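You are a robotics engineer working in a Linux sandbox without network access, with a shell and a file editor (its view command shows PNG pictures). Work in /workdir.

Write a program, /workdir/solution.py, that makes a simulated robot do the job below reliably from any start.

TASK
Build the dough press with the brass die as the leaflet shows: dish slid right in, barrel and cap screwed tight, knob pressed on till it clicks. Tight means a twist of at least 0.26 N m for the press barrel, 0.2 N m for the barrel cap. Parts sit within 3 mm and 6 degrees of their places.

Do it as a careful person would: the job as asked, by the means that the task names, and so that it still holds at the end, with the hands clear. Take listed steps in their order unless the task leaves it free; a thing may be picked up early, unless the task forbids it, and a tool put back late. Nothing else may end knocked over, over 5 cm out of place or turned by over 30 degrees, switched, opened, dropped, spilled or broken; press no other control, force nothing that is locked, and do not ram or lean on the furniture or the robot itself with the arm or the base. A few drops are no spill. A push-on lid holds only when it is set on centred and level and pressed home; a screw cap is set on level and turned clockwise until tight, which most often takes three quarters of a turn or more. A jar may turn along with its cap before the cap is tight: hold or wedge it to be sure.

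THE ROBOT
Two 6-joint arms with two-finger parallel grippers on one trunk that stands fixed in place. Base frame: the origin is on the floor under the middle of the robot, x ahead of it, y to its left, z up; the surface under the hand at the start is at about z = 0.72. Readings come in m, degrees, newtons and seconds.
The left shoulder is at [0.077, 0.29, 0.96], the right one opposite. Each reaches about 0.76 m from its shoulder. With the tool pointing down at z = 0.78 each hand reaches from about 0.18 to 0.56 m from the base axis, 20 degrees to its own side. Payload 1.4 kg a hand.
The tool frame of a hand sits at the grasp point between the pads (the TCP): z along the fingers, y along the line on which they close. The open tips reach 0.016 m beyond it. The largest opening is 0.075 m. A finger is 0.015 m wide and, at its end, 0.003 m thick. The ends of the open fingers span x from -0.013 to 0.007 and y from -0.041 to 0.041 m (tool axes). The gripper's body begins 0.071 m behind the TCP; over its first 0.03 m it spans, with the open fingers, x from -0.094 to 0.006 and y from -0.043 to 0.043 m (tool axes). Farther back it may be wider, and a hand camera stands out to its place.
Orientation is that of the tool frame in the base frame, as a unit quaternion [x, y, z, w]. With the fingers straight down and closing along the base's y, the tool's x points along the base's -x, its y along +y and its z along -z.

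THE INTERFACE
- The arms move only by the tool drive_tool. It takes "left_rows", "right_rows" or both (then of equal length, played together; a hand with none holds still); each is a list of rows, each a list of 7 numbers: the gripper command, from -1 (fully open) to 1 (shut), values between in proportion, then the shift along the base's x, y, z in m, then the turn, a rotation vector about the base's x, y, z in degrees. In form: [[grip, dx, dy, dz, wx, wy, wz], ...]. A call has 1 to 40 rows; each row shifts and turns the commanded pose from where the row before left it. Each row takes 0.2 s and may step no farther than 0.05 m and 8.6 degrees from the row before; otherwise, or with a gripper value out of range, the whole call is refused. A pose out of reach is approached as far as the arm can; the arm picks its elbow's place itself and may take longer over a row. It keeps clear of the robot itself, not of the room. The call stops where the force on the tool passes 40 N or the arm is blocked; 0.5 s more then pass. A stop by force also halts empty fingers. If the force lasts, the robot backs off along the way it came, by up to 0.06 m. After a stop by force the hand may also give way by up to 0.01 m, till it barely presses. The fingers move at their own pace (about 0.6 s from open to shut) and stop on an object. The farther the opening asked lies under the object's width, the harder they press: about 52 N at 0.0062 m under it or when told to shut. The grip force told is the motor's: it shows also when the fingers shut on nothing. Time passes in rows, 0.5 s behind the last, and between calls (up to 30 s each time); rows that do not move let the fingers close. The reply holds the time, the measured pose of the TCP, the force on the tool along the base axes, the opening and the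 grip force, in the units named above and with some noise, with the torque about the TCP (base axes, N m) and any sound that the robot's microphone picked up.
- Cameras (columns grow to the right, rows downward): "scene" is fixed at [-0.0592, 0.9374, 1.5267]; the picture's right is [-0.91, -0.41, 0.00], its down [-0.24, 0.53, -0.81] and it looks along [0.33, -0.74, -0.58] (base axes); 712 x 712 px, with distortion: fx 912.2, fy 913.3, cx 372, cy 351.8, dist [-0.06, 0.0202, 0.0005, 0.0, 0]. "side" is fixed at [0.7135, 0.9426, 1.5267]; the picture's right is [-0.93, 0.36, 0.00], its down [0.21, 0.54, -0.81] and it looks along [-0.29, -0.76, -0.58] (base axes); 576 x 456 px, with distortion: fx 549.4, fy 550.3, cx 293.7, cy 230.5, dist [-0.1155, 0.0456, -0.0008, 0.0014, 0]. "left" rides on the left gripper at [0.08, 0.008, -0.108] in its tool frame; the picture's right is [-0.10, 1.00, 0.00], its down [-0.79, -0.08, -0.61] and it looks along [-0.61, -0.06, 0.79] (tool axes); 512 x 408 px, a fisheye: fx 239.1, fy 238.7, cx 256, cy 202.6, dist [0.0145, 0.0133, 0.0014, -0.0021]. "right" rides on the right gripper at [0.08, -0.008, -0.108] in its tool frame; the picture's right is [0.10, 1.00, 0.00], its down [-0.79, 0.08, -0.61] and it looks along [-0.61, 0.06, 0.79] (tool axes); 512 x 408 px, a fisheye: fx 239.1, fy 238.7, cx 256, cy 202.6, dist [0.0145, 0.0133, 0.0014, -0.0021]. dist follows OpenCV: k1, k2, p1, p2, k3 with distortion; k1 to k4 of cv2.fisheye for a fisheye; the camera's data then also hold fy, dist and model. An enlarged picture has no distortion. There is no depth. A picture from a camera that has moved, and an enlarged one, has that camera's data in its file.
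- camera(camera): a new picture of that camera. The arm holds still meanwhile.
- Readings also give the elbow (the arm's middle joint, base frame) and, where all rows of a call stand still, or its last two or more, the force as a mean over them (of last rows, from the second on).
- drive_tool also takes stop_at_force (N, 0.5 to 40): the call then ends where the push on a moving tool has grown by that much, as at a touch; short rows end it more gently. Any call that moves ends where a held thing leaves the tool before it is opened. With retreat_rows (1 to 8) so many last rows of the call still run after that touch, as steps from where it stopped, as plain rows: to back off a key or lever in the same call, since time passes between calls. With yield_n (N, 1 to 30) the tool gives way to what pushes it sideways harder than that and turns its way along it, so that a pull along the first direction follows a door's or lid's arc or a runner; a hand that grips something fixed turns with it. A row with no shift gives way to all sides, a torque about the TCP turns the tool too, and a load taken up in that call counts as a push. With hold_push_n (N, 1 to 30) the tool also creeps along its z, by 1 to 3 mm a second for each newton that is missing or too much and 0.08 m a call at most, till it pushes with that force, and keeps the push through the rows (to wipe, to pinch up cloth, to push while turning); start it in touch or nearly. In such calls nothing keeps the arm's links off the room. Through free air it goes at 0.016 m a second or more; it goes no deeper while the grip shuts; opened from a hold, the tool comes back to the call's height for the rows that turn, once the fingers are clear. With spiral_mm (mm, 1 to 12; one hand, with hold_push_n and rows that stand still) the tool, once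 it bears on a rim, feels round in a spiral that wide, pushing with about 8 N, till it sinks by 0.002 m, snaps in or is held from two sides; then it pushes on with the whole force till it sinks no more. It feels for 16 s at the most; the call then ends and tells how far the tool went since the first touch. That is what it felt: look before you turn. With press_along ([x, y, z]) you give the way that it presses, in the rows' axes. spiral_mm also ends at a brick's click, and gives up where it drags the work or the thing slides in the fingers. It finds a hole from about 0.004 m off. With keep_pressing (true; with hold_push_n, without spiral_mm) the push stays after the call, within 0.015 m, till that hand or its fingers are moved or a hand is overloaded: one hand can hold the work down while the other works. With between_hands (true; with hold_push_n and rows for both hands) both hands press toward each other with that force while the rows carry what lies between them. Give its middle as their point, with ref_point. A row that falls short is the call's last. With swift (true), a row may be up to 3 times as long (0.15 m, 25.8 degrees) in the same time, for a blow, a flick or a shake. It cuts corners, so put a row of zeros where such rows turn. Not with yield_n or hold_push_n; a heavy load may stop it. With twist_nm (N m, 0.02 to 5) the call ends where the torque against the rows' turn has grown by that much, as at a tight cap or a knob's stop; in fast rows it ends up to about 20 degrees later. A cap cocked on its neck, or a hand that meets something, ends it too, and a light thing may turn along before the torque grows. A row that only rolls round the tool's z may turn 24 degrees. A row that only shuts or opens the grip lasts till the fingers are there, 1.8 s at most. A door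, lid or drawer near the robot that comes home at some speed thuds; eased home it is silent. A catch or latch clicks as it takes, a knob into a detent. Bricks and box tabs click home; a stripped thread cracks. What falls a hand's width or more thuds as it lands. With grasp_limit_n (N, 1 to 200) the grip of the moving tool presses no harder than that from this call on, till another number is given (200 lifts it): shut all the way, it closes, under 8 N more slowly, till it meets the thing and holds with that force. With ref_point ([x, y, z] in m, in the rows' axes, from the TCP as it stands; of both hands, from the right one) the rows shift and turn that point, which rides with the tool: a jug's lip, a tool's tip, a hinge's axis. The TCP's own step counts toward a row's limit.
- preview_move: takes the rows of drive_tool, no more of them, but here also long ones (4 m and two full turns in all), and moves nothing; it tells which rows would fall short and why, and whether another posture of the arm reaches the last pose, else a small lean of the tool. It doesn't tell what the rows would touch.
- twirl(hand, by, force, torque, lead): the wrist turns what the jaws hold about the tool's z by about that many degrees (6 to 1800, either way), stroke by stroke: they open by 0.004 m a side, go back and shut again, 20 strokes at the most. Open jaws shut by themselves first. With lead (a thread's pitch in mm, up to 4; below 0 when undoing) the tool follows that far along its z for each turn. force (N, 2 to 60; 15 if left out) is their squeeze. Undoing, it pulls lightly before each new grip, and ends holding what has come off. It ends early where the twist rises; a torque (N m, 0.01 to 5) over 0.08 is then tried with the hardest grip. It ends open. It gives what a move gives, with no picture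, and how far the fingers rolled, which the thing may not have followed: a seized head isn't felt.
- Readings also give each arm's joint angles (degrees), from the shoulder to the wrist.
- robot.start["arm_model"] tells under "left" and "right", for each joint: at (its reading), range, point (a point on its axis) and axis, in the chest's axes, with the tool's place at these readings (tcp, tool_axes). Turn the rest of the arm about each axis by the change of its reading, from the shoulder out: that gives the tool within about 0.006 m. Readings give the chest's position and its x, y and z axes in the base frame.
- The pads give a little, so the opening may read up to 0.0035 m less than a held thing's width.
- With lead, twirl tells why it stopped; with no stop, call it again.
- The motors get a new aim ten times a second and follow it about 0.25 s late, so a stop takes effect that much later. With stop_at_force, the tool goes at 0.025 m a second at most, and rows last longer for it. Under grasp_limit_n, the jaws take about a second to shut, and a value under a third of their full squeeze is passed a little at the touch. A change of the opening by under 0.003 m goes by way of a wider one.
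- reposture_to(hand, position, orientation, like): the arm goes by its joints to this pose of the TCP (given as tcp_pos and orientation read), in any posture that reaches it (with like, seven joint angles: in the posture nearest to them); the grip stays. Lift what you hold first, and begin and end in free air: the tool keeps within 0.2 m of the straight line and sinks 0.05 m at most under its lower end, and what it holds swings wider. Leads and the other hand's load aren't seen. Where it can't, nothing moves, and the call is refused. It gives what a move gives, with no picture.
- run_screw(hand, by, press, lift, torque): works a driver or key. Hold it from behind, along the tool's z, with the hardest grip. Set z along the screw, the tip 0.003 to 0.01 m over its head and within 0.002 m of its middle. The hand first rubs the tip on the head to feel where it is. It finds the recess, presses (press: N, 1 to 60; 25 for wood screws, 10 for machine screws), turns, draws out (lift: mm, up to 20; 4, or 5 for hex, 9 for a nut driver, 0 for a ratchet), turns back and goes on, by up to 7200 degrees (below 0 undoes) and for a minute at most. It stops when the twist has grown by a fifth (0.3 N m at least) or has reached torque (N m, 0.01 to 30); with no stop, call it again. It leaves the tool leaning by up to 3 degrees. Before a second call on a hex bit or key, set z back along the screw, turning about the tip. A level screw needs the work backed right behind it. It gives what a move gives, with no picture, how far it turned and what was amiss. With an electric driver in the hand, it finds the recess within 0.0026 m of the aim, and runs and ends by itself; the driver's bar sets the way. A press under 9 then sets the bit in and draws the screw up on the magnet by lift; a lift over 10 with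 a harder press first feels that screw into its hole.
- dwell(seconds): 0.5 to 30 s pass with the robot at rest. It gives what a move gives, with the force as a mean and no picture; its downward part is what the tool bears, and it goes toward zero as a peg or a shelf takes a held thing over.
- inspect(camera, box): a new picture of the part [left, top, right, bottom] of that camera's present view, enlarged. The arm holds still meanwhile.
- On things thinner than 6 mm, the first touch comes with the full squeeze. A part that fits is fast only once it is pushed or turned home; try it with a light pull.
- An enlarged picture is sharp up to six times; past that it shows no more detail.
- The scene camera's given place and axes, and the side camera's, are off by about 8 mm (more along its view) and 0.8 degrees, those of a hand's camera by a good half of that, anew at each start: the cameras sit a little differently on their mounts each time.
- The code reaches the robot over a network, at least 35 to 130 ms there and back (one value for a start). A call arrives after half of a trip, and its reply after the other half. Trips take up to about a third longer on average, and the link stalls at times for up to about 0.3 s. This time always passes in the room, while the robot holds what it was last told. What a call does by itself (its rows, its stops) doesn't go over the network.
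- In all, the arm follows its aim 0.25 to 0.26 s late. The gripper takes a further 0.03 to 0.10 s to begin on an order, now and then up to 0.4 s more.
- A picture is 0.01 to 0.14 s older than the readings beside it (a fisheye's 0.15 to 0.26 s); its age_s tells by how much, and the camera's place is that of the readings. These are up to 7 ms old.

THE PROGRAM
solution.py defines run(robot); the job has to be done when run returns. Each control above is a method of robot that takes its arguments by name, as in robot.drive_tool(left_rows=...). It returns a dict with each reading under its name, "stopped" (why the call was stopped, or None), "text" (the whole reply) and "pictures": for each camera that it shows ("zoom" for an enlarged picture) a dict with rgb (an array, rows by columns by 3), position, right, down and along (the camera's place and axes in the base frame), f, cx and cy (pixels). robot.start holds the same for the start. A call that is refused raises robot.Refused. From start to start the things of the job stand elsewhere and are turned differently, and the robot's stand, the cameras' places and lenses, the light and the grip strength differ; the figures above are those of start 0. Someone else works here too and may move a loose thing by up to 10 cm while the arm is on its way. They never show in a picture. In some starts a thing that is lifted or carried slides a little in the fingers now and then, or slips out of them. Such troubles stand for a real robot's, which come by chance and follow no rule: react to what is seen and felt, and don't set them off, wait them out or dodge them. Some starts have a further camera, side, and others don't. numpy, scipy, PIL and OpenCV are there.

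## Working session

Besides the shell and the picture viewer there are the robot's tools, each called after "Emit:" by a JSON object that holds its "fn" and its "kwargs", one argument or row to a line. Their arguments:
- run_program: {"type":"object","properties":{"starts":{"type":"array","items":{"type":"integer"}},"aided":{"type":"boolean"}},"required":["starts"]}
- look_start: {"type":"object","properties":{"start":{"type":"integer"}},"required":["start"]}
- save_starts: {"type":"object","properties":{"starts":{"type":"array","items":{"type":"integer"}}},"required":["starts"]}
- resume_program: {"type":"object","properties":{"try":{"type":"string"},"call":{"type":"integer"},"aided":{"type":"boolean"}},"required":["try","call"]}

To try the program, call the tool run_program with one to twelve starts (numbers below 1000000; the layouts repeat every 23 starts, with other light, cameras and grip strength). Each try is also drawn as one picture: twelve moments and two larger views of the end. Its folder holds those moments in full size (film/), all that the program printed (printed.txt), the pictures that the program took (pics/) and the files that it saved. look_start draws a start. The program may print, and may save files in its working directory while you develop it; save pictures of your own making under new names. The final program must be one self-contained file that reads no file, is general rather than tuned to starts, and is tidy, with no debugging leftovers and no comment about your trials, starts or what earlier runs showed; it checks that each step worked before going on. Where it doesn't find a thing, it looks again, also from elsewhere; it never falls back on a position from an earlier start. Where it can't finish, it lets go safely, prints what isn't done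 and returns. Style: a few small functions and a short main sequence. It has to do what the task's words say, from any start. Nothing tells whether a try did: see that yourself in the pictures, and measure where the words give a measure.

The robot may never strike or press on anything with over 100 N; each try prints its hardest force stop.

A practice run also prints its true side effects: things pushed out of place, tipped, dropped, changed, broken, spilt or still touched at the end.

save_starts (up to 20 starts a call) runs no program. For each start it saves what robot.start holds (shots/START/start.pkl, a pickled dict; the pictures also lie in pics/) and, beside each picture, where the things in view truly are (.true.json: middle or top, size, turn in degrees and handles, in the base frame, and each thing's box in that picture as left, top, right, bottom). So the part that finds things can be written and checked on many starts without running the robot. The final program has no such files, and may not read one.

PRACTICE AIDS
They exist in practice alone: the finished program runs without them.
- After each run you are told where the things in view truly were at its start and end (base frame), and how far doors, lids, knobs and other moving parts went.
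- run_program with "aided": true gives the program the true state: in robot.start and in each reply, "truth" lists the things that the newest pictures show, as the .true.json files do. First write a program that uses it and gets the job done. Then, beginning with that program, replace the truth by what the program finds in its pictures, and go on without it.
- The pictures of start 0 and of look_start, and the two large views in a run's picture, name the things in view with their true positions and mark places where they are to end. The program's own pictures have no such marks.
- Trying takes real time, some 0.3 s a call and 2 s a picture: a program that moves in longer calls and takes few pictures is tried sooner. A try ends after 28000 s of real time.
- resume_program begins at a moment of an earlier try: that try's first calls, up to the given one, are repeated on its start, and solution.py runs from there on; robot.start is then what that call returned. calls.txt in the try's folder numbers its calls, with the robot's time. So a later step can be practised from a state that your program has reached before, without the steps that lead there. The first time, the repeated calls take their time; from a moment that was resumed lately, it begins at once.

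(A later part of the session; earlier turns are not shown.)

```bash
cd /workdir && wc -l src/*.py && cat src/7_steps.py
```

```text
  149 src/1_geometry.py
  141 src/2_parts.py
  199 src/3_vision.py
  208 src/4_arm.py
  261 src/5_bench.py
  206 src/6_find.py
  248 src/7_steps.py
 1412 total
# ---------------------------------------------------------------- the steps

# Where a part is tried on the press, one after the other: millimetres ahead of the hand and across.
TRIES = [(0, 0), (0, 0), (-1, 0), (1, 0), (0, 1), (0, -1), (-2, 0), (2, 0), (-1.5, 1.5), (1.5, -1.5), (-1.5, -1.5),
         (1.5, 1.5), (-3, 0), (3, 0)]


def take(bench, arm, name, grasp):
    """Grips a part with the tool at grasp in the part's frame, and lifts it free."""
    thing, planned = THINGS[name], bench.places[name]
    bench.reach(arm, drawn_back(planned @ grasp, max(thing.top - thing.tip + 20, 50) * MM), (thing.width + 22) * MM)
    for back in (0.015, 0):
        locate(bench, arm, name)
        if norm(offset(bench.places[name], planned)[:3]) > 0.015:
            raise Trouble(f'the {name} has been moved')
        goal = drawn_back(bench.places[name] @ grasp, back)
        arm.move(goal)
        arm.settle(goal, 1.5 if back else 0.7)
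    bench.unsure.add(name)
    miss = (inv(arm.pose()) @ bench.places[name] - inv(grasp))[:3, 3]
    arm.grip(name, shifted(inv(grasp), miss * [1, 0, 1]))
    arm.shift(UP * (30 + bench.at_press(planned) * max(thing.rim - thing.seat - 10, 0)) * MM)
    arm.check_grip()


def over(arm, spot, height, by=0):
    """The tool pose that holds the part upright, so many millimetres over a spot, and turned by so many degrees."""
    return frame(spot + UP * height * MM, spin(by) @ righted(arm.held()[:3, :3])) @ inv(arm.hold)


def set_down(bench, arm):
    """Stands the held part on the table, on a free spot where a thing has stood before."""
    name = arm.load
    balls = np.vstack([hand_balls(arm.opening + 0.014), as_balls(arm.hold, THINGS[name].skin)]) + [0, 0, 0, 0.005]
    spot, by = cheapest([(bench.risk(arm, [over(arm, spot, height, by) for height in (8, 50)], balls, [name])
                          + 5 * norm(spot - arm.held()[:3, 3]) + (by / 90) ** 2, spot, by)
                         for spot in bench.origins.values() if bench.is_free(spot, [name])
                         for by in range(-180, 180, 20)], 'table')
    bench.travel(arm, over(arm, spot, hover(name) - THINGS[name].rim, by))
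    arm.feel(spot)
    bench.note(name, frame(np.r_[arm.held()[:2, 3], TABLE], righted(arm.held()[:3, :3])))
    arm.let_go()


def put_on(bench, arm, by):
    """Sets the held part on the press; where it catches, it is lifted and tried a little to the side."""
    name, thing = arm.load, THINGS[arm.load]
    bench.travel(arm, over(arm, bench.axis(), hover(name), by))
    line_up(bench, arm, doubt(6, 3, 1, 4))
    arm.way_out = [arm.pose()]
    arm.move(over(arm, bench.axis(), thing.rim + 8))
    arm.settle(over(arm, bench.axis(), thing.rim + 6), 1.5)
    line_up(bench, arm, doubt(2, 2, 1, 2))
    height, tries = thing.rim + 1, list(TRIES)
    while tries:
        spot = bench.axis() + spin(arm.yaw(arm.pose())) @ [*tries.pop(0), 0] * MM
        arm.settle(over(arm, spot, height + 3), 0.6)
        before, height = height, thing.rest + arm.feel(spot + UP * thing.rest * MM)
        if height > thing.rest + thing.play:
            line_up(bench, arm, doubt(2, 2, 1, 2))
            height = (arm.held()[2, 3] - bench.axis()[2]) / MM
        if height < thing.rest + thing.play:
            return
        if height < before - 10:
            tries = list(TRIES)
    raise Trouble(f'the {name} does not go into its place')


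def slide_dish(bench, arm, entry):
    """Carries the dish in under the ring, lowers it one side first, feels for the rail, and slides it to the stop."""
    def carrying(x, y, z, rotation=np.eye(3)):
        return bench.home('dish') @ frame((x, y, z), rotation) @ inv(arm.hold)

    def spot():
        return apply(inv(bench.home('dish')), arm.held()[:3, 3])

    def feel_home(axis, way, enough):
        end = apply(bench.home('dish'), (spot() - UP * MM) * (np.arange(3) != axis))
        return any(arm.feel(end, way * bench.stand()[:3, axis], firmness) < enough for firmness in (3, 5))

    bench.travel(arm, carrying(*entry))
    line_up(bench, arm, doubt(6, 3, 1, 4))
    arm.settle(carrying(*entry), 2.5)
    arm.way_out, low = [carrying(0, -SLIDE, OVER_RAILS), carrying(*entry)], np.sign(inv(arm.hold)[0, 3])
    for aside in (0.011, 0.016):
        arm.move(arm.way_out[0])
        arm.settle(carrying(0, -SLIDE, 0.016), 2)
        line_up(bench, arm, doubt(2, 2, 1, 2))
        arm.settle(carrying(-low * aside, -SLIDE, 0.016, rolled(inv(arm.hold))), 1.5)
        feel_home(2, -1, 11)
        loose, level = arm.strain, spot()[2] - 0.005
        feel_home(0, low, 6)
        arm.ease(loose)
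        arm.settle(carrying(spot()[0] - low * MM, spot()[1], level), 1.5, 3)
        arm.ease(loose)
        if feel_home(2, -1, 5):
            break
    else:
        raise Trouble('the dish does not go between the rails')
    feel_home(1, 1, NEAR)
    feel_home(2, -1, 5)     # pushing against the stop can lift its near end
    feel_home(1, 1, 5)


def place(bench, name):
    """Fetches a part and lays it in its place; returns the arm that did it."""
    search(bench, [name])
    bench.floor = TABLE
    bench.unsure.add(name)
    if tilt(bench.places[name]) > 45:
        arm, grasp = plan_toppled(bench, name)
        take(bench, arm, name, grasp)
        set_down(bench, arm)
    arm, grasp, plan = plan_dish(bench) if name == 'dish' else plan_round(bench, name)
    take(bench, arm, name, grasp)
    (slide_dish if name == 'dish' else put_on)(bench, arm, plan)
    arm.let_go()
    return arm


def stroke(arm, axis, degrees, **options):
    """Turns the hand clockwise round an upright axis."""
    start = arm.pose()
    turns = np.linspace(0, -degrees, int(np.ceil(degrees / 5)) + 1)
    return arm.follow([swung(start, axis, spin(angle)) for angle in turns], **options)


def is_tight(arm, axis):
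    """Goes on by a few degrees at a time; tells whether the twist grows to well over what is asked."""
    for count in range(10):
        stroke(arm, axis, 2.5)
        twist = arm.sense('wrist_torque')[2]
        if twist > 0.5 or (twist < 0.15 and count > 2):
            break
    return twist > 0.5


def screw(bench, arm, name, height, lean, first, last):
    """Turns a part on the press clockwise, stroke by stroke, till it is tight."""
    thing = THINGS[name]
    for _ in range(1800 // int(first - last)):
        arm.settle(gripping(name, bench.on_axis(height), first, lean), 1, 4)
        arm.grip(name, inv(arm.pose()) @ bench.on_axis(height))
        if stroke(arm, bench.axis(), first - last, twist_nm=0.25) and is_tight(arm, bench.axis()):
            return arm.let_go()
        height = max(height - (first - last) / 180, thing.seat)
        arm.spread((thing.width + 16) * MM)
        yaws = np.linspace(arm.yaw(arm.pose()), first, 7)
        arm.move(*(gripping(name, bench.on_axis(height), yaw, lean) for yaw in yaws), pace=0.012)
    raise Trouble(f'the {name} does not come tight')


def press_home(bench, arm, height, lean, yaw):
    """Presses the knob harder and harder till it snaps on."""
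    arm.settle(gripping('knob', bench.on_axis(height), yaw, lean))
    arm.grip('knob', inv(arm.pose()) @ bench.on_axis(height))
    arm.feel(bench.home('knob')[:3, 3], firmness=11)
    arm.let_go()


def fasten(bench, name):
    """Screws or presses a part that lies loose on the press; returns the arm that did it."""
    thing, (arm, lean, first, last) = THINGS[name], plan_strokes(bench, name)
    first = first if name in SCREWED else (first + last) / 2
    above = max(thing.top - thing.tip + 20, 50) * MM
    bench.reach(arm, drawn_back(gripping(name, bench.on_axis(thing.rest), first, lean), above), (thing.width + 16) * MM)
    height = thing.seat + over_seat(bench, arm, name)
    if height > thing.rest + thing.play + 1:
        raise Trouble(f'the {name} does not lie ready')
    arm.move(gripping(name, bench.on_axis(height), first, lean))
    if name in SCREWED:
        screw(bench, arm, name, height, lean, first, last)
    else:
        press_home(bench, arm, height, lean, first)
    return arm


def lies_ready(bench, name):
    """Whether an earlier attempt has left the part in its place, if only loosely."""
    if bench.knows(name) and not bench.at_press(bench.places[name]):
        return False
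    thing, arm = THINGS[name], min(bench.arms, key=lambda arm: norm(arm.base - bench.axis()))
    bench.reach(arm, bench.viewpoint(arm, bench.on_axis(thing.rest), 0, 20, 0.24))
    return over_seat(bench, arm, name) < thing.rest - thing.seat + NEAR


def fit_part(bench, name):
    thing = THINGS[name]
    search(bench, ['stand'])
    if not lies_ready(bench, name) and over_seat(bench, place(bench, name), name) > thing.rest - thing.seat + NEAR:
        raise Trouble(f'the {name} does not lie in its place')
    bench.floor = TABLE
    loose = name in SCREWED or name == 'knob' and not any('snap' in arm.heard for arm in bench.arms)
    if loose and over_seat(bench, fasten(bench, name), name) > NEAR:
        raise Trouble(f'the {name} is not home')
    del bench.places[name]
    bench.built.append(name)


def prepare(bench):
    search(bench, ['stand'])
    if not all(arm.calibrated for arm in bench.arms):
        calibrate(bench)
    search(bench, PARTS, ['noodle die'])


# ---------------------------------------------------------------- when a step has not worked

def clear_hands(bench):
    """Leaves both hands empty and above the things."""
    for arm in bench.arms:
        if arm.load and arm.way_out:
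            arm.move(*arm.way_out)
        if arm.load and arm.load in bench.unsure:
            with suppress(Trouble):
                set_down(bench, arm)
        if arm.load and arm.load in bench.unsure:
            with suppress(Trouble):
                arm.feel(np.r_[arm.held()[:2, 3], TABLE])
        if arm.load:
            arm.let_go()
        if arm.pose()[2, 3] < TABLE + 0.2 or bench.built and bench.at_press(arm.pose()):
            arm.move(raised(arm, drawn_back(arm.pose(), 0.04), 0.2, 0))


def attempt(bench, step, *arguments):
    """Does a step; where it goes wrong, frees the hands and begins it afresh."""
    for tries_left in range(7, -1, -1):
        try:
            return step(bench, *arguments)
        except Trouble:
            clear_hands(bench)
            if not tries_left:
                raise


def run(robot):
    bench = Bench(robot)
    try:
        attempt(bench, prepare)
        for name in PARTS:
            attempt(bench, fit_part, name)
        for arm in bench.arms:
            attempt(bench, Bench.park, arm)
    except Trouble as trouble:
        print(f'Stopped: {trouble}. Not fitted: {", ".join(PARTS[len(bench.built):]) or "none"}.')
```

```bash
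cd /workdir && cat src/4_arm.py src/6_find.py
```

```text
# ---------------------------------------------------------------- the arms

OPEN = 0.075
STILL = np.zeros(6)
STEP = 4    # millimetres at a time, when feeling the way
# An arm's errors: six joint offsets, the camera's shift and turn on its mount, the shoulder's sag.
USUAL_ERRORS = np.r_[np.zeros(12), 0.045]
ERROR_SPREAD = np.r_[0.02, [0.04] * 5, 0.003, 0.003, 0.006, [0.007] * 3, 0.04]


class Arm:
    """One arm. Its poses are true ones; the readings' errors are dealt with in here."""

    def __init__(self, robot, side):
        self.robot, self.side, self.state = robot, side, robot.start
        self.base = np.array([0.06, 0.3 if side == 'left' else -0.3, 0.96])
        self.errors, self.calibrated = USUAL_ERRORS, False
        self.lens = robot.start['pictures'][side]
        self.mount = inv(self.read()) @ camera_pose(self.lens)
        self.wood = wood_colour(self.lens['rgb'])
        self.opening = OPEN
        self.load, self.hold = None, None   # the held thing's name, and its pose in the tool frame
        self.strain = np.zeros(3)           # what the hand has fallen short of its commands by
        self.heard = ''                     # the sounds since it last gripped
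        self.way_out = []                   # the poses that would take it back out of the press

    def sense(self, name):
        return np.array(self.state[f'{self.side}_{name}'])

    def read(self):
        return frame(self.sense('tcp_pos'), Rotation.from_quat(self.sense('orientation')).as_matrix())

    def posture(self, read):
        """The joints' places and axes for a tool reading, and the slack (in m) to the arm's limits."""
        x, y, z, point = read[:3].T
        wrist = point - 0.1666 * z - 0.0435 * x
        out = unit((wrist - self.base) * [1, 1, 0])
        level = np.array([-out[1], out[0], 0])
        link = unit(z - (z @ level) * level)
        hinge = np.cross(level, link)
        shoulder, forearm_end = self.base + 0.02 * out, wrist - 0.074 * link
        span = forearm_end - shoulder
        stretch = norm(span)
        bend = np.arccos(np.clip((stretch ** 2 + 0.264 ** 2 - 0.2522 ** 2) / (0.528 * stretch), -1, 1))
        rise = np.arctan2(span @ out, span[2]) - bend
        elbow = shoulder + 0.264 * (np.sin(rise) * out + np.cos(rise) * UP)
        forearm = np.arctan2((forearm_end - elbow) @ out, (forearm_end - elbow)[2])
        pitch = np.degrees(np.pi - np.arctan2(link @ out, -link[2]) - forearm) - 13.8
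        roll = np.degrees(np.arctan2(y @ hinge, x @ hinge))
        slack = min(0.512 - stretch, stretch - 0.14, 2 * MM * min(86 - abs(pitch), 114 - abs(roll)))
        return [self.base, shoulder, elbow, forearm_end, wrist, wrist], [UP, level, level, level, hinge, z], slack

    def actual(self, read, errors):
        points, axes, _ = self.posture(read)
        angles = errors[:6].copy()
        angles[1] += errors[12] * (norm((points[4] - self.base)[:2]) - 0.4)
        for point, axis, angle in reversed(list(zip(points, axes, angles))):
            read = swung(read, point, turn(axis * angle))
        return read

    def reading(self, pose, rounds=4):
        """What the arm reads when the tool truly is at the pose."""
        read = pose
        for _ in range(rounds):
            read = nudged(read, offset(pose, self.actual(read, self.errors)))
        return read

    def pose(self):
        return self.actual(self.read(), self.errors)

    def held(self):
        return self.pose() @ self.hold

    def slack(self, pose):
        return self.posture(self.reading(pose, 1))[2]

    def eye(self, errors):
        return self.mount @ frame(errors[6:9], turn(errors[9:12]))

    def bearing(self, pose):
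        return heading(pose[:3, 3] - self.base)

    def yaw(self, pose):
        """The heading in which the hand faces, within half a turn of its bearing from the shoulder."""
        return self.bearing(pose) + heading(spin(-self.bearing(pose)) @ -pose[:3, 0])

    def balls(self):
        """The hand and what it holds, also where that would hang had it slid down."""
        if not self.load:
            return hand_balls(self.opening)
        thing, points = THINGS[self.load], THINGS[self.load].skin
        slid = points[points[:, 2] < 3 * MM] - UP * (thing.top - thing.tip) * MM
        return np.vstack([hand_balls(self.opening), as_balls(self.hold, np.vstack([points, slid]))])

    def sliding(self, scale):
        """The doubt about the held part's pose: it may slide down and swing between the pads, but little else."""
        axes, lever = self.pose()[:3, :3].T, self.held()[:3, 3] - self.pose()[:3, 3]
        shifts = np.array([1.5 * np.cross(axes[1], UP), 0.7 * axes[1], 4 * scale * UP]) * MM
        turns = axes * np.radians(np.c_[[1, 4 * scale, 1]])
        return np.block([[shifts, 0 * shifts], [np.cross(turns, lever), turns]]).T

    def call(self, control, **arguments):
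        try:
            return getattr(self.robot, control)(**arguments)
        except self.robot.Refused as refusal:
            raise Trouble(f'{control} was refused ({refusal})') from refusal

    def drive(self, steps, **options):
        """Plays steps (shift, turn) of the readings; tells why it stopped, if it did."""
        grip = 1 if self.load else 1 - 2 * self.opening / OPEN
        rows = [[float(value) for value in (grip, *step[:3], *np.degrees(step[3:]))] for step in steps]
        for first in range(0, len(rows), 40):
            self.state = self.call('drive_tool', **{f'{self.side}_rows': rows[first:first + 40]}, **options)
            self.heard += self.state['text'].partition('heard')[2]
            if self.state['stopped']:
                break
        return self.state['stopped']

    def follow(self, poses, **options):
        """Plays the steps from each of the poses to the next."""
        aims = [self.reading(pose) for pose in poses]
        stopped = self.drive([offset(aim, last) for last, aim in zip(aims, aims[1:])] + [STILL] * 2, **options)
        self.strain = (self.strain + poses[-1][:3, 3] - self.pose()[:3, 3]) * (not stopped)
        return stopped

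    def move(self, *path, pace=0.008):
        return self.follow(along([self.pose(), *path], pace))

    def shift(self, shift):
        return self.move(shifted(self.pose(), shift))

    def ease(self, loose):
        """Takes back most of the strain that has built up since it was as given."""
        if norm(self.strain - loose) > 0.008:
            self.shift(-beyond(self.strain - loose, 0.004))

    def settle(self, goal, within=0.7, tries=7):
        """Takes up what the soft joints fall short by, without forcing; with a load, it is the load's place that counts."""
        hold, loose = self.hold if self.load else frame(), self.strain
        for _ in range(tries):
            miss = offset(goal @ hold, self.pose() @ hold)
            miss[3:] *= np.degrees(norm(miss[3:])) > 1.2
            if norm(miss[:3]) < within * MM and not miss[3:].any():
                return
            step = 0.7 * miss
            step[:3] -= beyond(self.strain - loose + step[:3], 0.016)
            self.move(nudged(self.pose() @ hold, step) @ inv(hold))
        if norm(self.strain - loose) > 0.012:
            self.ease(loose)

    def feel(self, end, way=-UP, firmness=3):
        """Takes the held part along a line in short steps, till so many of them get it no farther or it snaps home.
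        Then eases off, and tells how many millimetres the part is short of the line's end."""
        short, strains, loose = [], [self.strain], self.strain
        while len(short) <= firmness or short[-1 - firmness] - short[-1] > firmness / 2 and short[-1] > -10:
            aside = 0.7 * beyond(across(end - self.held()[:3, 3], way), 0.2 * MM)
            aside -= beyond(across(self.strain - loose, way) + aside, 0.01)
            if self.shift(STEP * MM * way + aside):
                raise Trouble(f'the {self.side} hand has met something')
            short.append((end - self.held()[:3, 3]) @ way / MM)
            strains.append(self.strain)
            if 'snap' in self.heard or (self.strain - loose) @ way > (firmness + 2.5) * STEP * MM:
                break
        pushed = way * max((self.strain - strains[-1 - firmness:][0]) @ way - 0.002, 0)
        self.shift(-pushed - beyond(across(self.strain - loose, way), 0.004))
        self.check_grip()
        return short[-1]

    def spread(self, opening):
        self.opening, self.load = min(opening, OPEN), None
        self.drive([STILL] * 2)

    def grip(self, name, hold):
        self.load, self.hold, self.way_out, self.heard = name, hold, [], ''
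        self.drive([STILL] * 3, grasp_limit_n=THINGS[name].squeeze)
        self.opening = float(self.sense('finger_gap'))
        self.check_grip()

    def check_grip(self):
        name, gap = self.load, self.sense('finger_gap') / MM
        if not max(THINGS[name].width - 4, 1.2) < gap < THINGS[name].width + 1.5:
            self.let_go()
            raise Trouble(f'the {name} is not between the fingers')

    def let_go(self):
        """Opens the fingers and draws them back till they are over the part."""
        thing = THINGS[self.load]
        self.spread(max(self.sense('finger_gap'), thing.width * MM) + 0.014)
        self.move(drawn_back(self.pose(), max(thing.top - thing.tip + 30, 50) * MM))

    def look(self, points=None, margin=0.015, fingers=False):
        """The whole picture, or an enlarged one of the given points; the hand itself is left out."""
        pose = self.pose() @ self.eye(self.errors)
        if points is None:
            picture = self.call('camera', camera=self.side)['pictures'][self.side]
        else:
            rays = apply(inv(pose), points)
            pixels, size = project(self.lens, rays), np.array(self.lens['rgb'].shape[1::-1])
            half = np.ptp(pixels, axis=0).max() / 2 + margin * self.lens['f'] / norm(rays, axis=1).min()
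            half = np.clip(half, 42, size[1] / 2)
            middle = np.clip((pixels.min(0) + pixels.max(0)) / 2, half, size - half)
            box = [int(value) for value in (*(middle - half), *(middle + half))]
            picture = self.call('inspect', camera=self.side, box=box)['pictures']['zoom']
        view = View(picture, pose, self.wood)
        for hull in () if fingers else hand_hulls(float(self.sense('finger_gap'))):
            view.cover(apply(self.pose(), hull))
        return view

# ---------------------------------------------------------------- finding things

FOUND = 0.5     # the share of its outlines at which a thing counts as seen where it is expected,
SURE = 0.62     # and where it is not
NEAR = 2.9      # millimetres within which a part counts as in its place
RAISED = 0.012  # the height of the gasket's rest
LOOKOUTS = [(0.47, 0.03), (0.45, 0.22), (0.44, -0.22), (0.55, 0.3), (0.52, -0.33), (0.36, 0.1), (0.36, -0.1),
            (0.58, 0.12), (0.56, -0.12), (0.36, 0.38), (0.36, -0.38)]


def bulk(name, pose):
    return apply(pose, THINGS[name].skin)


def candidates(view, name, middle, stray):
    """The poses round the middle that best show the thing's colours, the best first."""
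    span, likely = np.arange(-0.27, 0.27, 0.003), []
    grid = middle + np.array(list(product(span, span, [RAISED * (name == 'gasket' and not stray)])))
    for pose, patches in appearances(name, stray):
        spots, scores = grid, 1 - norm(grid - middle, axis=1)
        for points, colour in patches:
            scores = scores * view.shows(spots[:, None] + apply(pose, points), colour)
            spots, scores = spots[scores > 0.06], scores[scores > 0.06]
        likely += [(score, spot, pose) for score, spot in zip(scores, spots)]
    while likely:
        _, best, pose = max(likely, key=lambda entry: entry[0])
        yield best, shifted(pose, best)
        likely = [entry for entry in likely if norm(entry[1] - best) > 0.04]


def resting(name, pose):
    """The doubt about the pose of a loose thing."""
    return doubt(8, 4, 5) if tilt(pose) else doubt(8, 2.5, 0.5, 8 if len(THINGS[name].yaws) > 1 else 0.1)


def locate(bench, arm, name):
    """Measures a loose thing afresh."""
    place = bench.places[name]
    pose, share = bench.measure(arm.look(bulk(name, place), 0.02), name, resting(name, place), place)
    if share < FOUND:
        raise bench.lose(name)
    bench.note(name, pose)


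def rest_under(view, gasket):
    """The rest's pose: the turn in which its bars show the sharpest edges."""
    def sharpness(rest):
        bars = np.array([[(x, y, 12) for y in range(-30, 31, 2)] for x in (-17, -9, 9, 17)]) * MM
        sides = [sample(view.rgb, view.project(apply(rest, bars + [x * MM, 0, 0]))) for x in (-0.9, 0.9)]
        return np.nan_to_num(norm(sides[0] - sides[1], axis=-1)).clip(0, 25).sum()

    return max((frame(gasket[:3, 3] - RAISED * UP, spin(yaw)) for yaw in range(0, 180, 2)), key=sharpness)


def perforated(view, pose):
    """Whether a dark disc shows the noodle die's ring of eight holes."""
    rings = view.project(apply(pose, np.array([lathe((radius, 12)) for radius in (11, 12.5, 14)])))
    shade = np.log(np.nan_to_num(sample(view.rgb, rings)).sum(2) + 12)
    return abs(np.fft.rfft(shade, norm='forward')[:, 8]).max() > 0.12


def identify(bench, arm, name, likely, stray):
    """Looks closely at a likely pose, and notes what is there; a stray part may also lean."""
    guesses = [likely @ frame(rotation=spin(yaw)) for yaw in THINGS[name].yaws]
    view = arm.look(np.vstack([bulk(name, guess) for guess in guesses]), 0.02)
    doubts = doubt(15, 10, 10) if stray else resting(name, likely) if arm.calibrated else doubt(25, 25, 3.5, 10)
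    if name in ('knob', 'noodle die'):
        name = 'noodle die' if perforated(view, bench.measure(view, 'noodle die', doubts, *guesses)[0]) else 'knob'
    pose, share = bench.measure(view, name, doubts, *guesses)
    if len(guesses) > 1 or stray:
        pose, share = bench.measure(view, name, doubts, pose)
    if share > SURE and not bench.knows(name):
        bench.note(name, pose if stray else shifted(pose, UP * (likely - pose)[2, 3]))
        if name == 'gasket' and not stray:
            bench.note('rest', rest_under(view, bench.places[name]))


def survey(bench, middle, names):
    """Looks at the table round the middle, and closely at whatever seems to be one of the named things."""
    arm = bench.arms[int(middle[1] < 0)]
    bench.reach(arm, bench.viewpoint(arm, frame(middle), 0, 20, 0.4), 0.004)
    whole = arm.look()
    for name in names:
        stray = name in bench.places and name != 'stand'
        for other, pose in bench.things().items():
            if stray and other not in bench.unsure and THINGS[other].colour == THINGS[name].colour:
                whole.cover_thing(THINGS[other], pose)
        free = (pose for spot, pose in candidates(whole, name, middle, stray)
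                if bench.is_free(spot, ['rest', 'stand'][:1 + stray]))
        for likely in islice(free, 3 if stray else 2):
            if not bench.knows(name):
                identify(bench, arm, name, likely, stray)


def search(bench, needed, also=()):
    """Surveys where the needed things last were, then from one lookout after another, till they are found."""
    for x, y in [bench.places[name][:2, 3] for name in needed if name in bench.unsure] + LOOKOUTS:
        missing = [name for name in needed if not bench.knows(name)]
        if missing:
            bench.floor = max(OVERHEAD, TABLE + bench.press().top * MM * ('stand' in missing) + 0.02)
            survey(bench, np.array([x, y, TABLE]), [*missing, *also])
    for name in needed:
        if not bench.knows(name):
            raise Trouble(f'the {name} cannot be found')


def see_press(bench, view, name, pose, doubts):
    """Corrects the stand's place from a view of the press with a part, at the pose, on or over it."""
    view.cover_thing(THINGS[name], pose)
    height, view.screens = min(THINGS[name].rest, THINGS['cap'].rest), []
    if sum(len(spots) for _, spots, _, _ in view.outlines(bench.press(), bench.stand())) < 50:
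        return
    origin, share = view.fit(bench.press(height), doubts, bench.on_axis(height))
    if share < FOUND - 0.1:
        raise bench.lose('stand')
    bench.note('stand', origin)
    bench.note('stand', bench.on_axis(-height))


def line_up(bench, arm, doubts):
    """Measures the held part, and the press under it, in one picture; looks wider if the part has slid."""
    name, ring = arm.load, apply(bench.on_axis(min(THINGS[arm.load].rim, 186)), lathe((30, 0)))
    lower_end = THINGS[name].skin[THINGS[name].skin[:, 2] < 0.03]
    for scale, margin, enough in ((1, 0.006, SURE), (5, 0.04, FOUND)):
        view = arm.look(np.vstack([apply(arm.held(), lower_end), ring]), margin)
        pose, share = bench.measure(view, name, arm.sliding(scale), arm.held())
        if share > enough:
            arm.hold = inv(arm.pose()) @ pose
            return see_press(bench, view, name, pose, doubts)
    raise Trouble(f'the {name} does not sit in the fingers as it should')


def over_seat(bench, arm, name):
    """How many millimetres over its seat a part lies on the press; infinite if it is askew or not there."""
    thing, top = THINGS[name], frame(UP * THINGS[name].top * MM)
    guess = shifted(bench.home(name), UP * (thing.rest - thing.seat) / 2 * MM)
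    view = arm.look(np.vstack([bulk(name, guess), apply(bench.on_axis(min(thing.seat, 75)), lathe((35, 0)))]), 0.01)
    for scale, enough in ((1, SURE), (3, SURE), (0.5, FOUND)):
        pose, share = bench.measure(view, name, scale * doubt(4, 5, 3, 3 if name == 'dish' else 0.1), guess)
        if share > enough:
            break
    else:
        bench.unsure.add(name)
        return np.inf
    bench.note(name, pose)
    see_press(bench, view, name, pose, doubt(4, 4, 1, 2))
    miss, sight = offset(pose @ top, bench.home(name) @ top)[:3] / MM, unit((pose @ top - view.pose)[:3, 3])
    # A picture tells little about the distance along its line of sight, so that takes up what it can.
    x, y, z = miss - sight * np.clip(miss[:2] @ sight[:2] / (sight[:2] @ sight[:2] + 0.05), -4, 4)
    askew = offset(pose, bench.home(name))[3:] * [1, 1, name == 'dish']
    return z if np.hypot(x, y) < NEAR and z > -NEAR and np.degrees(norm(askew)) < 4.5 else np.inf


# ---------------------------------------------------------------- calibration

def solve_errors(bench, stand_sights, finger_sights):
    """Finds both arms' errors, and the stand's place, that explain all sights; returns the worst miss."""
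    first, lift = bench.stand(), frame(UP * 0.06)
    tips = np.array([PAD + [0, side * OPEN / 2, 0] for side in (-1, 1)])

    def unpack(values):
        errors = USUAL_ERRORS + values[3:].reshape(2, -1) * ERROR_SPREAD
        return dict(zip(bench.arms, errors)), nudged(first, np.r_[values[:2] * 0.1, 0, 0, 0, values[2]])

    def misses(values):
        errors, stand = unpack(values)
        rows = [offset(arm.actual(read, errors[arm]) @ arm.eye(errors[arm]) @ seen @ lift, stand @ lift)
                / doubt(1, 1, 0.3).diagonal() for arm, read, seen in stand_sights]
        rows += [(apply(arm.eye(errors[arm]) @ seen, tips) - tips).ravel() / (0.4 * MM) for arm, seen in finger_sights]
        return np.concatenate([*rows, values])

    result = least_squares(misses, np.zeros(3 + 2 * len(USUAL_ERRORS)), method='lm', max_nfev=150)
    errors, bench.places['stand'] = unpack(result.x)
    for arm in bench.arms:
        arm.errors = errors[arm]
    return abs(result.fun).max()


def calibrate(bench):
    """Has each hand look at the stand from several sides, and at its own fingertips."""
    stand_sights, finger_sights, worst = [], [], np.inf
    views = (0, 12, 0.34), (40, 25, 0.33), (0, 40, 0.35), (-40, 25, 0.32), (0, 10, 0.28), (20, 20, 0.38), (-20, 30, 0.38)
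    for arm in bench.arms:
        for swing, lean, away in views:
            bench.reach(arm, bench.viewpoint(arm, bench.on_axis(30), swing, lean, away))
            if sum(sight[0] is arm for sight in finger_sights) < 2:
                tips = fingertips(float(arm.sense('finger_gap')))
                view = arm.look(apply(arm.pose(), np.vstack([points for points, _ in tips.edges])), 0.012, fingers=True)
                pose, share = view.fit(tips, doubt(5, 5, 0.5), arm.pose())
                if share > FOUND:
                    finger_sights.append((arm, inv(view.pose) @ pose))
            view = arm.look(bulk('stand', bench.stand()), 0.02)
            pose, share = view.fit(THINGS['stand'], doubt(20, 20, 3.5, 6), bench.stand())
            if share > SURE:
                stand_sights.append((arm, arm.read(), inv(view.pose) @ pose))
                worst = solve_errors(bench, stand_sights, finger_sights)
            if sum(sight[0] is arm for sight in stand_sights) == 5:
                break
        else:
            worst = np.inf
        if worst > 4.5:
            bench.unsure.add('stand')
            raise Trouble(f'the {arm.side} arm could not be calibrated')
        arm.calibrated = True
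```

```bash
cd /workdir && cat src/2_parts.py src/5_bench.py
```

```text
# ---------------------------------------------------------------- the things

@dataclass
class Thing:
    solids: list            # its bulk
    edges: list             # (points, colour): outlines that show more of the colour inside than outside
    patches: list = ()      # (points, colour): what it shows from afar
    yaws: range = range(1)  # the turns in which it looks different
    width: float = 0        # between the pads
    tip: float = 0          # height of the fingertips when it is gripped
    squeeze: float = 50
    rim: float = 0          # height over the table at which it meets the press,
    rest: float = 0         # at which it lies loose on it,
    seat: float = 0         # and at which it ends
    play: float = 2.5       # how far over its rest it may be let go
    lying: float = 0        # its tilt when it has toppled

    @property
    def colour(self):
        return self.patches[0][1] if self.patches else 'wood'

    @cached_property
    def skin(self):
        return np.vstack([surface(part) for part in self.solids])

    @property
    def top(self):
        return max(part[2] + part[5] for part in self.solids) / MM


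def patch(colour, *profile):
    return lathe(*profile, count=16), colour


PLATE, PAN = (46, 66), (24.3, 50)
THINGS = {
    'stand': Thing(
        [solid(14, 0, 12, PLATE, y=-5), solid(3, 12, 20, (0, 52), 41.5, -16), solid(3, 12, 20, (0, 52), -41.5, -16),
         solid(3, 12, 73, (18.5, 8), y=56), solid(3, 62, 73, (18.5, 25), y=25), solid(33.8, 62, 74.5), solid(25, 75, 84)],
        [(lathe((11.5, 0), (14, 2.5), (14, 9.5), (13.3, 11.3), (11.5, 12), size=PLATE, y=-5), 'red'),
         (lathe((3, 10), (3, 72.3), size=(18.5, 8.1), y=56.3), 'red'),
         (lathe((33.1, 62.1), (34.1, 63.1), (34.1, 73.4)), 'red'),
         (lathe((25.15, 75.8), (25.15, 83.9), (24.2, 85)), '-red'), (lathe((24.2, 85)), 'any')],
        [patch('red', (50, 12)), patch('red', (30, 75)), patch('-red', (22, 84)), patch('-red', (112, 12))],
        range(0, 360, 15)),
    'dish': Thing(
        [solid(12.8, 3.5, 16, PAN), solid(9, 0.5, 16, PAN)],
        [(lathe((10.5, 0), (11.6, 0.6), (13.1, 3.5), (12.9, 15.8), (12, 16.6), size=PAN), '-red'),
         (lathe((12.8, 16), size=PAN), 'light')],
        [patch('grey', (12, 17), (32, 17)), patch('wood', (72, 14)), patch('wood', (80, 14))],
        range(0, 180, 15), width=2.5, tip=10.5, rim=20, rest=12, seat=12, play=4),
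    'die': Thing(
        [solid(20, 0, 11)],
        [(lathe((20.05, 1), (20.05, 11), (19.07, 12)), 'brass'), (lathe((19.07, 12)), 'any'), (lathe((11, 12)), 'any')],
        [patch('brass', (15, 12)), patch('-brass', (27, 8)), patch('wood', (33, 4))],
        width=40, tip=5, squeeze=25, rim=85, rest=82, seat=82, play=2),
    'gasket': Thing(
        [solid(25, 0, 4)], [(lathe((25, 0), (25, 4)), 'blue'), (lathe((21.65, 4)), 'any')],
        [patch('blue', (23, 3)), patch('-blue', (13, 3)), patch('-blue', (32, 3))],
        width=50, tip=-0.5, squeeze=20, rim=94, rest=85, seat=85, play=5.5),
    'barrel': Thing(
        [solid(29, 0, 15), solid(23.6, 0, 107.5)],
        [(lathe((29, 15)), 'light'), (lathe((23.65, 19)), '-light'), (lathe((29, 0.3), (29, 15)), 'any'),
         (lathe((23.65, 19), (23.65, 107), (23, 108)), 'any'), (lathe((21.7, 108)), '-light'), (lathe((23, 108)), 'any')],
        [patch('grey', (26, 17)), patch('grey', (10, 108), (21, 108)), patch('wood', (35, 0)), patch('wood', (44, 0))],
        width=47.3, tip=45, rim=94, rest=82, seat=76, lying=93),
    'plunger': Thing(
        [solid(19.8, 0, 13), solid(6, 0, 125), solid(4, 0, 135)],
        [(lathe((19.3, 0), (19.95, 0.5), (19.95, 12.2), (18.65, 14.2)), 'grey'), (lathe((18.65, 14.2)), 'any'),
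         (lathe((6, 14), (6, 125)), 'any'), (lathe((4, 125), (4, 134), (3, 135)), 'any')],
        [patch('grey', (15, 12)), patch('-dark', (15, 12)), patch('wood', (28, 6)), patch('wood', (36, 6))],
        width=12, tip=98, rim=184, rest=94, seat=94, play=5, lying=97),
    'cap': Thing(
        [solid(27.5, 0, 15), solid(22, 0, 16.4)],
        [(lathe((27.68, 0), (27.6, 15.15), (27.3, 15.35), (22, 16.7)), 'red'), (lathe((27.6, 15.15)), 'any'),
         (lathe((6.72, 16.9)), 'any')],
        [patch('red', (13, 17), (23, 15)), patch('wood', (36, 8))],
        width=55, tip=3, rim=229, rest=180, seat=173.5),
    'knob': Thing(
        [solid(19.5, 0, 19), solid(14, 0, 22.5)],
        [(lathe((19.5, 19.1)), 'any'), (lathe((17, 0.8), (19.9, 4), (20.9, 11.5), (19.5, 19.1), (12.1, 24)), 'dark')],
        [patch('dark', (8, 22), (16, 16)), patch('wood', (30, 12)), patch('wood', (38, 10))],
        width=42, tip=2.5, rim=229, rest=219, seat=219, play=4),
    'noodle die': Thing(
        [solid(20, 0, 11)], [(lathe((20, 1), (20, 11), (19, 12)), 'dark'), (lathe((19, 12)), 'grey')],
        [patch('dark', (7, 12), (16, 12)), patch('wood', (28, 8)), patch('wood', (36, 6))]),
    'rest': Thing([solid(1, 0, 12, (16, 30))], []),
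}
PARTS = ('dish', 'die', 'gasket', 'barrel', 'plunger', 'cap', 'knob')
SCREWED = ('barrel', 'cap')
RAILED = -18.3 * MM     # where the dish's middle ends, along the stand
ROBOT = [solid(1, 0, 890, (300, 455), x=-155), solid(55, 890, 1200, x=60, y=300), solid(55, 890, 1200, x=60, y=-300)]
PAD = np.array([6.3, 0, 16]) * MM   # the pads' lowest corner in the tool frame


def fingertips(opening):
    tip = np.array([[-4.65, 0, 16], [6.3, 0, 16], [6.3, 2.35, 17.2], [6.3, 3.05, 16.5],
                    [-22.9, 0, -6], [6.35, 0, -6], [6.35, 7, -6]]) * MM
    return Thing([], [((tip + [0, opening / 2, 0]) * [1, side, 1], 'dark') for side in (-1, 1)])


def hand_balls(opening):
    """The gripper and its camera as balls (x, y, z, radius) in the tool frame."""
    balls = [(x, side * (opening / MM / 2 + radius), z, radius)
             for z, back, radius in ((14.5, -5, 1.5), (10, -9, 2), (4, -14, 2.7), (-6, -23, 3.5), (-18, -33, 6),
                                     (-32, -43, 8), (-47, -56, 10), (-64, -94, 12))
             for x in np.linspace(back + radius, 6.3 - radius, 4) for side in (-1, 1)]
    balls += [(x, y, -88, 18) for x in (-76, -44, -12) for y in (-28, 0, 28)]
    balls += [(-43, 0, z, 38) for z in (-125, -165, -205)]
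    balls += [(87, 0, -117, 26), (52, 0, -130, 12), (20, 0, -140, 12)]
    return np.array(balls) * MM


def hand_hulls(opening):
    """The corners of each finger and of the gripper's body, which hide things from the camera."""
    finger = np.array([(x, y, z) for z, back, thick in ((17.5, -5, 3), (-6, -23, 7), (-64, -94, 30))
                       for x in (back, 6.5) for y in (0, thick)]) * MM + [0, opening / 2, 0]
    return finger, finger * [1, -1, 1], np.array(list(product((-94, 8), (-62, 62), (-66, -100)))) * MM


def appearances(name, stray):
    """The poses over the origin in which a thing may rest, each with the patches that it then shows."""
    thing, other = THINGS[name], '-' + THINGS[name].colour
    lenient = stray and thing.colour != 'grey'
    yield frame(), [thing.patches[0], patch(other, (75, 10))] if lenient else thing.patches
    if stray and thing.lying:
        line = np.linspace(0.005, thing.top * MM - 0.015, 12)[:, None] * UP
        side = (0.012 - 1.2 * distance(line + [0, 0.1, 0], frame(), thing.solids) + 0.12)[:, None] * [0, 1, 0]
        pose = frame(rotation=turn([0, np.radians(thing.lying), 0])) @ frame(-line.mean(0))
        pose[2, 3] -= apply(pose, thing.skin)[:, 2].min()
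        patches = [(line, thing.colour), (line[:1] + 0.4 * np.array([side[0], -side[0]]), thing.colour),
                   (line + side, other), (line - side, other)]
        for yaw in range(0, 360, 10):
            yield frame(rotation=spin(yaw)) @ pose, patches


def seat(name):
    """Where a part ends, in the stand's frame."""
    return np.array([0, RAILED * (name == 'dish'), THINGS[name].seat * MM])


# ---------------------------------------------------------------- the bench: where things are, and ways round them

OVERHEAD = TABLE + 0.13     # a height that clears loose things whose places are not known
BERTH = 0.012               # the extra room given to things that can topple


class Bench:
    def __init__(self, robot):
        self.arms = [Arm(robot, 'left'), Arm(robot, 'right')]
        self.places = {}        # name: last known pose, of all that is not yet part of the press
        self.origins = {}       # name: the spot where it was first seen
        self.unsure = set()     # things that may no longer be there
        self.built = []
        self.floor = OVERHEAD   # the hands stay above this

    def knows(self, name):
        return name in self.places and name not in self.unsure

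    def note(self, name, pose):
        self.places[name] = pose if tilt(pose) > 7 else frame(pose[:3, 3], spin(heading(pose[:3, 0])))
        self.origins.setdefault(name, np.r_[pose[:2, 3], TABLE])
        self.unsure.discard(name)

    def lose(self, name):
        self.unsure.add(name)
        return Trouble(f'the {name} is not where it was')

    def is_free(self, spot, skip):
        return all(distance(spot + 0.005 * UP, pose, THINGS[name].solids) > 0.01
                   for name, pose in self.places.items() if self.knows(name) and name not in skip)

    def stand(self):
        return self.places['stand']

    def on_axis(self, height):
        """The upright pose on the press's axis, so many millimetres over the table."""
        return self.stand() @ frame(UP * height * MM)

    def axis(self):
        return self.stand()[:3, 3]

    def home(self, name):
        return self.stand() @ frame(seat(name))

    def things(self):
        return {**self.places, **{name: self.home(name) for name in self.built}}

    def at_press(self, pose):
        return norm(pose[:2, 3] - self.axis()[:2]) < 0.06

    def exposure(self, pose):
        """Grows with the harm that a fall from the pose would do: with its height, and towards the table's edge."""
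        front = min(spot[0] for spot in self.origins.values())
        return (pose[2, 3] - TABLE) / 0.25 + ramp(front - pose[0, 3], 0.01, 0.06)

    def press(self, height=0):
        """The press as built so far, as one thing about a point of its axis; only fast parts lend outlines."""
        shifts = {name: seat(name) - UP * height * MM for name in ('stand', *self.built)}
        return Thing([part + np.r_[shift, 0, 0, 0, 0] for name, shift in shifts.items() for part in THINGS[name].solids],
                     [(points + shift, colour) for name, shift in shifts.items() if name in ('stand', *SCREWED)
                      for points, colour in THINGS[name].edges])

    def measure(self, view, name, doubts, *guesses):
        """Fits the press, or a part that the press may hide in places."""
        view.screens = [] if name == 'stand' else [(self.stand(), self.press().solids)]
        return view.fit(self.press() if name == 'stand' else THINGS[name], doubts, *guesses)

    def gaps(self, poses, balls, skip=()):
        """For each tool pose (rows) the balls' gap to the table, the shelf, the robot and each thing (columns)."""
        points = np.array([apply(pose, balls[:, :3]) for pose in poses])
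        edge = self.stand()[0, 3] + 0.14 if 'stand' in self.places else 0.47
        shelf = np.maximum(edge - points[..., 0], TABLE + 0.27 - points[..., 2])
        gaps = [points[..., 2] - self.floor + 0.012, shelf, distance(points, np.eye(4), ROBOT)]
        gaps += [distance(points, pose, THINGS[name].solids) - BERTH * bool(THINGS[name].lying and name in self.places)
                 for name, pose in self.things().items() if name not in skip]
        return (np.array(gaps) - balls[:, 3]).min(2).T

    def risk(self, arm, poses, balls, skip=()):
        """A cost that grows as the balls come near things, or the arm near its limits."""
        slack = min(arm.slack(pose) for pose in poses)
        if slack < 0:
            return 100 - 100 * slack
        gaps = self.gaps(poses, balls, skip).min(0)
        return np.sum(((0.012 - gaps).clip(0) / 0.008) ** 3) + (max(0.04 - slack, 0) / 0.017) ** 2

    def way(self, arm, goal):
        """A short path to the goal that keeps clear of everything; near its ends it may come as close as they do."""
        start, balls = arm.pose(), arm.balls()
        ends = self.gaps([start, goal], balls, [arm.load])

        def cost(path):
            poses = along([start, *path], 0.015, 8)
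            spots, gaps = np.array([pose[:3, 3] for pose in poses]), self.gaps(poses, balls, [arm.load])
            wanted = np.minimum(*(end_gaps + 0.2 * norm(spots - end[:3, 3], axis=1)[:, None]
                                  for end_gaps, end in zip(ends, (start, goal))))
            near, nearer = (max((wanted.clip(None, gap) - gaps).max(), 0) for gap in (0.03, 0.008))
            too_far = max(-min(arm.slack(pose) for pose in poses[::3]), 0)
            exposed = np.mean([self.exposure(pose @ arm.hold) for pose in poses]) if arm.load else 0
            return (near / 0.012) ** 2 + (nearer / 0.003) ** 2 + (too_far / 0.01) ** 2 + 5 * exposed + len(poses) / 13

        paths = [[*crossing(arm, raised(arm, start, height, first), raised(arm, goal, height, last)), goal]
                 for height in (0, 0.1, 0.14, 0.18, 0.22, 0.26, 0.3, 0.34) for first, last in product((0, 0.07), repeat=2)
                 if height == 0 or TABLE + height > min(start[2, 3], goal[2, 3])]
        return cheapest([(cost(path), *path) for path in paths], 'goal')

    def travel(self, arm, goal):
        stopped = arm.move(*self.way(arm, goal), pace=0.03)
        if arm.load:
            arm.check_grip()
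        if stopped or norm(offset(arm.pose(), goal)[:3]) > 0.04:
            raise Trouble(f'the {arm.side} hand did not get to its goal')

    def park(self, arm):
        goal = frame([0.29, 1.3 * arm.base[1], TABLE + 0.25], tool(0, 15))
        if norm(offset(arm.pose(), goal)[:3]) > 0.04:
            self.travel(arm, goal)

    def reach(self, arm, goal, opening=OPEN):
        """Takes an empty hand to the goal, with the other one out of the way."""
        self.park(self.arms[arm is self.arms[0]])
        arm.opening = min(opening, OPEN)
        self.travel(arm, goal)

    def viewpoint(self, arm, target, swing, lean, away):
        """A safe tool pose, leaning about as asked, whose camera sees the target over the fingertips."""
        def pose(lean):
            rotation = tool(arm.bearing(target) + swing, lean)
            return frame(target[:3, 3] - rotation @ (away * unit(np.array([-0.3, 0, 1])) + arm.mount[:3, 3]), rotation)

        return pose(min(range(-10, 61, 5), key=lambda trial: ((trial - lean) / 20) ** 2
                        + self.risk(arm, [pose(trial)], hand_balls(OPEN))))


def raised(arm, pose, height, back):
    """The pose lifted to a height over the table, and drawn towards the shoulder till it is within reach."""
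    inward = unit((arm.base - pose[:3, 3]) * [1, 1, 0])
    pose = shifted(pose, UP * max(TABLE + height - pose[2, 3], 0) + inward * back)
    for _ in range(8):
        if arm.slack(pose) > 0 or norm((pose[:3, 3] - arm.base)[:2]) < 0.3:
            break
        pose = shifted(pose, inward * 0.012)
    return pose


def crossing(arm, start, goal):
    """Both poses and one half way, which makes the hand turn round by the front, as its wrist must."""
    half = spin((arm.yaw(goal) - arm.yaw(start)) / 2)
    early, late = swung(start, start[:3, 3], half), swung(goal, goal[:3, 3], half.T)
    return start, nudged(early, offset(late, early) / 2), goal


def cheapest(plans, name):
    cost, *plan = min(plans, key=lambda plan: plan[0], default=[np.inf])
    if cost > 60:
        raise Trouble(f'no hand can get at the {name}')
    return plan


# ---------------------------------------------------------------- choosing grips

SLIDE = 0.018       # how far the dish is slid between the rails
OVER_RAILS = 0.02
ROLL = 8            # degrees by which its gripped side leads on the way down


def gripping(name, place, yaw, lean):
    """The tool pose that grips a part standing at the place."""
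    thing, rotation = THINGS[name], tool(yaw, lean)
    behind = spin(yaw)[:, 0] * (7 if thing.tip > 20 else 3.5) * MM
    return frame(place[:3, 3] + UP * thing.tip * MM - behind - rotation @ PAD, rotation)


def rolled(grasp):
    """The dish's rotation with the side down that is nearer to the hand."""
    return turn([0, np.radians(ROLL) * np.sign(grasp[0, 3]), 0])


def hover(name):
    """The height at which a part is brought over the press: it would clear it even if it had slid down."""
    return THINGS[name].rim + THINGS[name].top - THINGS[name].tip + 15


def effort(arm, place, lean):
    return (lean / 25) ** 2 + (norm((place[:3, 3] - arm.base)[:2]) / 0.4) ** 2


def plan_round(bench, name):
    """The arm, its pose in the part's frame, and the turn between gripping and fitting a round part."""
    thing, place, plans = THINGS[name], bench.places[name], []
    both = np.vstack([hand_balls(min((thing.width + 22) * MM, OPEN)), hand_balls(thing.width * MM)[:16]])
    narrow = hand_balls((thing.width + 8) * MM)
    for arm, lean in product(bench.arms, range(20, 61, 5)):
        def pick_cost(yaw):
            pose = gripping(name, place, yaw, lean)
            return bench.risk(arm, [drawn_back(pose, back) for back in (0, 0.025, 0.05)], both, [name])

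        def fit_cost(yaw):
            poses = [gripping(name, bench.on_axis(height), yaw, lean) for height in (thing.seat, hover(name))]
            return bench.risk(arm, poses, narrow, [name])

        costs, yaws = zip(*(min((cost(arm.bearing(spot) + swing) + (swing / 70) ** 2, arm.bearing(spot) + swing)
                                for swing in range(-80, 81, 10))
                            for cost, spot in ((pick_cost, place), (fit_cost, bench.stand()))))
        grasp = inv(place) @ gripping(name, place, yaws[0], lean)
        plans.append((sum(costs) + effort(arm, place, lean), arm, grasp, yaws[1] - yaws[0]))
    return cheapest(plans, name)


def plan_dish(bench):
    """The arm, its pose in the dish's frame, and the dish's way from beside the stand to over the rails."""
    place, home, plans = bench.places['dish'], bench.home('dish'), []
    walls = [((side * 36.3, y), facing) for side in (-1, 1) for y in (-44, -30) for facing in (90, -90)]
    walls += [((x, -61.3), facing) for x in (-15, 0, 15) for facing in (0, 180)]
    entries = [(x * side, y, OVER_RAILS) for x, y in ((0, -0.095), (0.078, -0.065), (0.088, -SLIDE)) for side in (-1, 1)]
    for arm, ((x, y), facing), lean in product(bench.arms, walls, range(5, 46, 5)):
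        grasp = gripping('dish', frame([x * MM, y * MM, 0]), facing, lean)
        slide = [home @ grasp, home @ frame([0, -SLIDE, 0.005], rolled(grasp)) @ grasp]
        cost = bench.risk(arm, slide, hand_balls(0.012), ['dish']) + effort(arm, place, 2 * max(lean - 20, 0))
        if cost > 100:
            continue
        loaded = np.vstack([hand_balls(0.003), as_balls(inv(grasp), THINGS['dish'].skin)])

        def entry_cost(entry):
            poses = [home @ frame(spot) @ grasp for spot in (entry, (0, -SLIDE, OVER_RAILS))]
            towards_leaflet = max(home[0, :3] @ entry, 0)
            detour = 10 * norm(apply(home, np.array(entry)) - place[:3, 3]) + 3 * bench.exposure(home @ frame(entry))
            return bench.risk(arm, poses, loaded, ['dish']) + detour + 100 * towards_leaflet

        entering, entry = min((entry_cost(entry), entry) for entry in entries)
        for either_way in (place, place @ frame(rotation=spin(180))):
            poses = [drawn_back(either_way @ grasp, back) for back in (0, 0.05)]
            plans.append((cost + entering + bench.risk(arm, poses, hand_balls(0.025), ['dish']),
                          either_way, arm, grasp, entry))
    bench.places['dish'], *plan = cheapest(plans, 'dish')
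    return plan


def plan_toppled(bench, name):
    """The arm, and its pose in the frame of a lying part, from which a change of lean stands the part up."""
    place, plans = bench.places[name], []
    balls = hand_balls(min((THINGS[name].width + 22) * MM, OPEN))
    for arm, side, lean, height in product(bench.arms, (0, 1), range(-40, 61, 5), (45, 60, 75)):
        rotation = tool(heading(place[:3, 2]) + 180 * side, lean)
        pose = frame(apply(place, UP * height * MM) - rotation @ [-0.002, 0, 0.006], rotation)
        later = lean + tilt(place) * (1 - 2 * side)
        cost = bench.risk(arm, [drawn_back(pose, back) for back in (0, 0.025, 0.05)], balls, [name])
        plans.append((cost + ((later - 10) / 40) ** 6 + effort(arm, place, lean) + height / 30, arm, inv(place) @ pose))
    return cheapest(plans, name)


def plan_strokes(bench, name):
    """The arm, the lean, and the widest run of yaws in which the hand can go round a part on the press."""
    plans, balls = [], hand_balls((THINGS[name].width + 16) * MM)
    for arm, lean in product(bench.arms, range(20, 61, 5)):
        yaws = arm.bearing(bench.stand()) + np.arange(50, -51, -10)
        risks = [bench.risk(arm, [gripping(name, bench.home(name), yaw, lean)], balls, [name]) for yaw in yaws]
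        plans += [(max(risks[first:last + 1]) + effort(arm, bench.stand(), lean) + 25 / (last - first),
                   arm, lean, yaws[first], yaws[last]) for last in range(len(yaws)) for first in range(last - 1)]
    return cheapest(plans, name)
```

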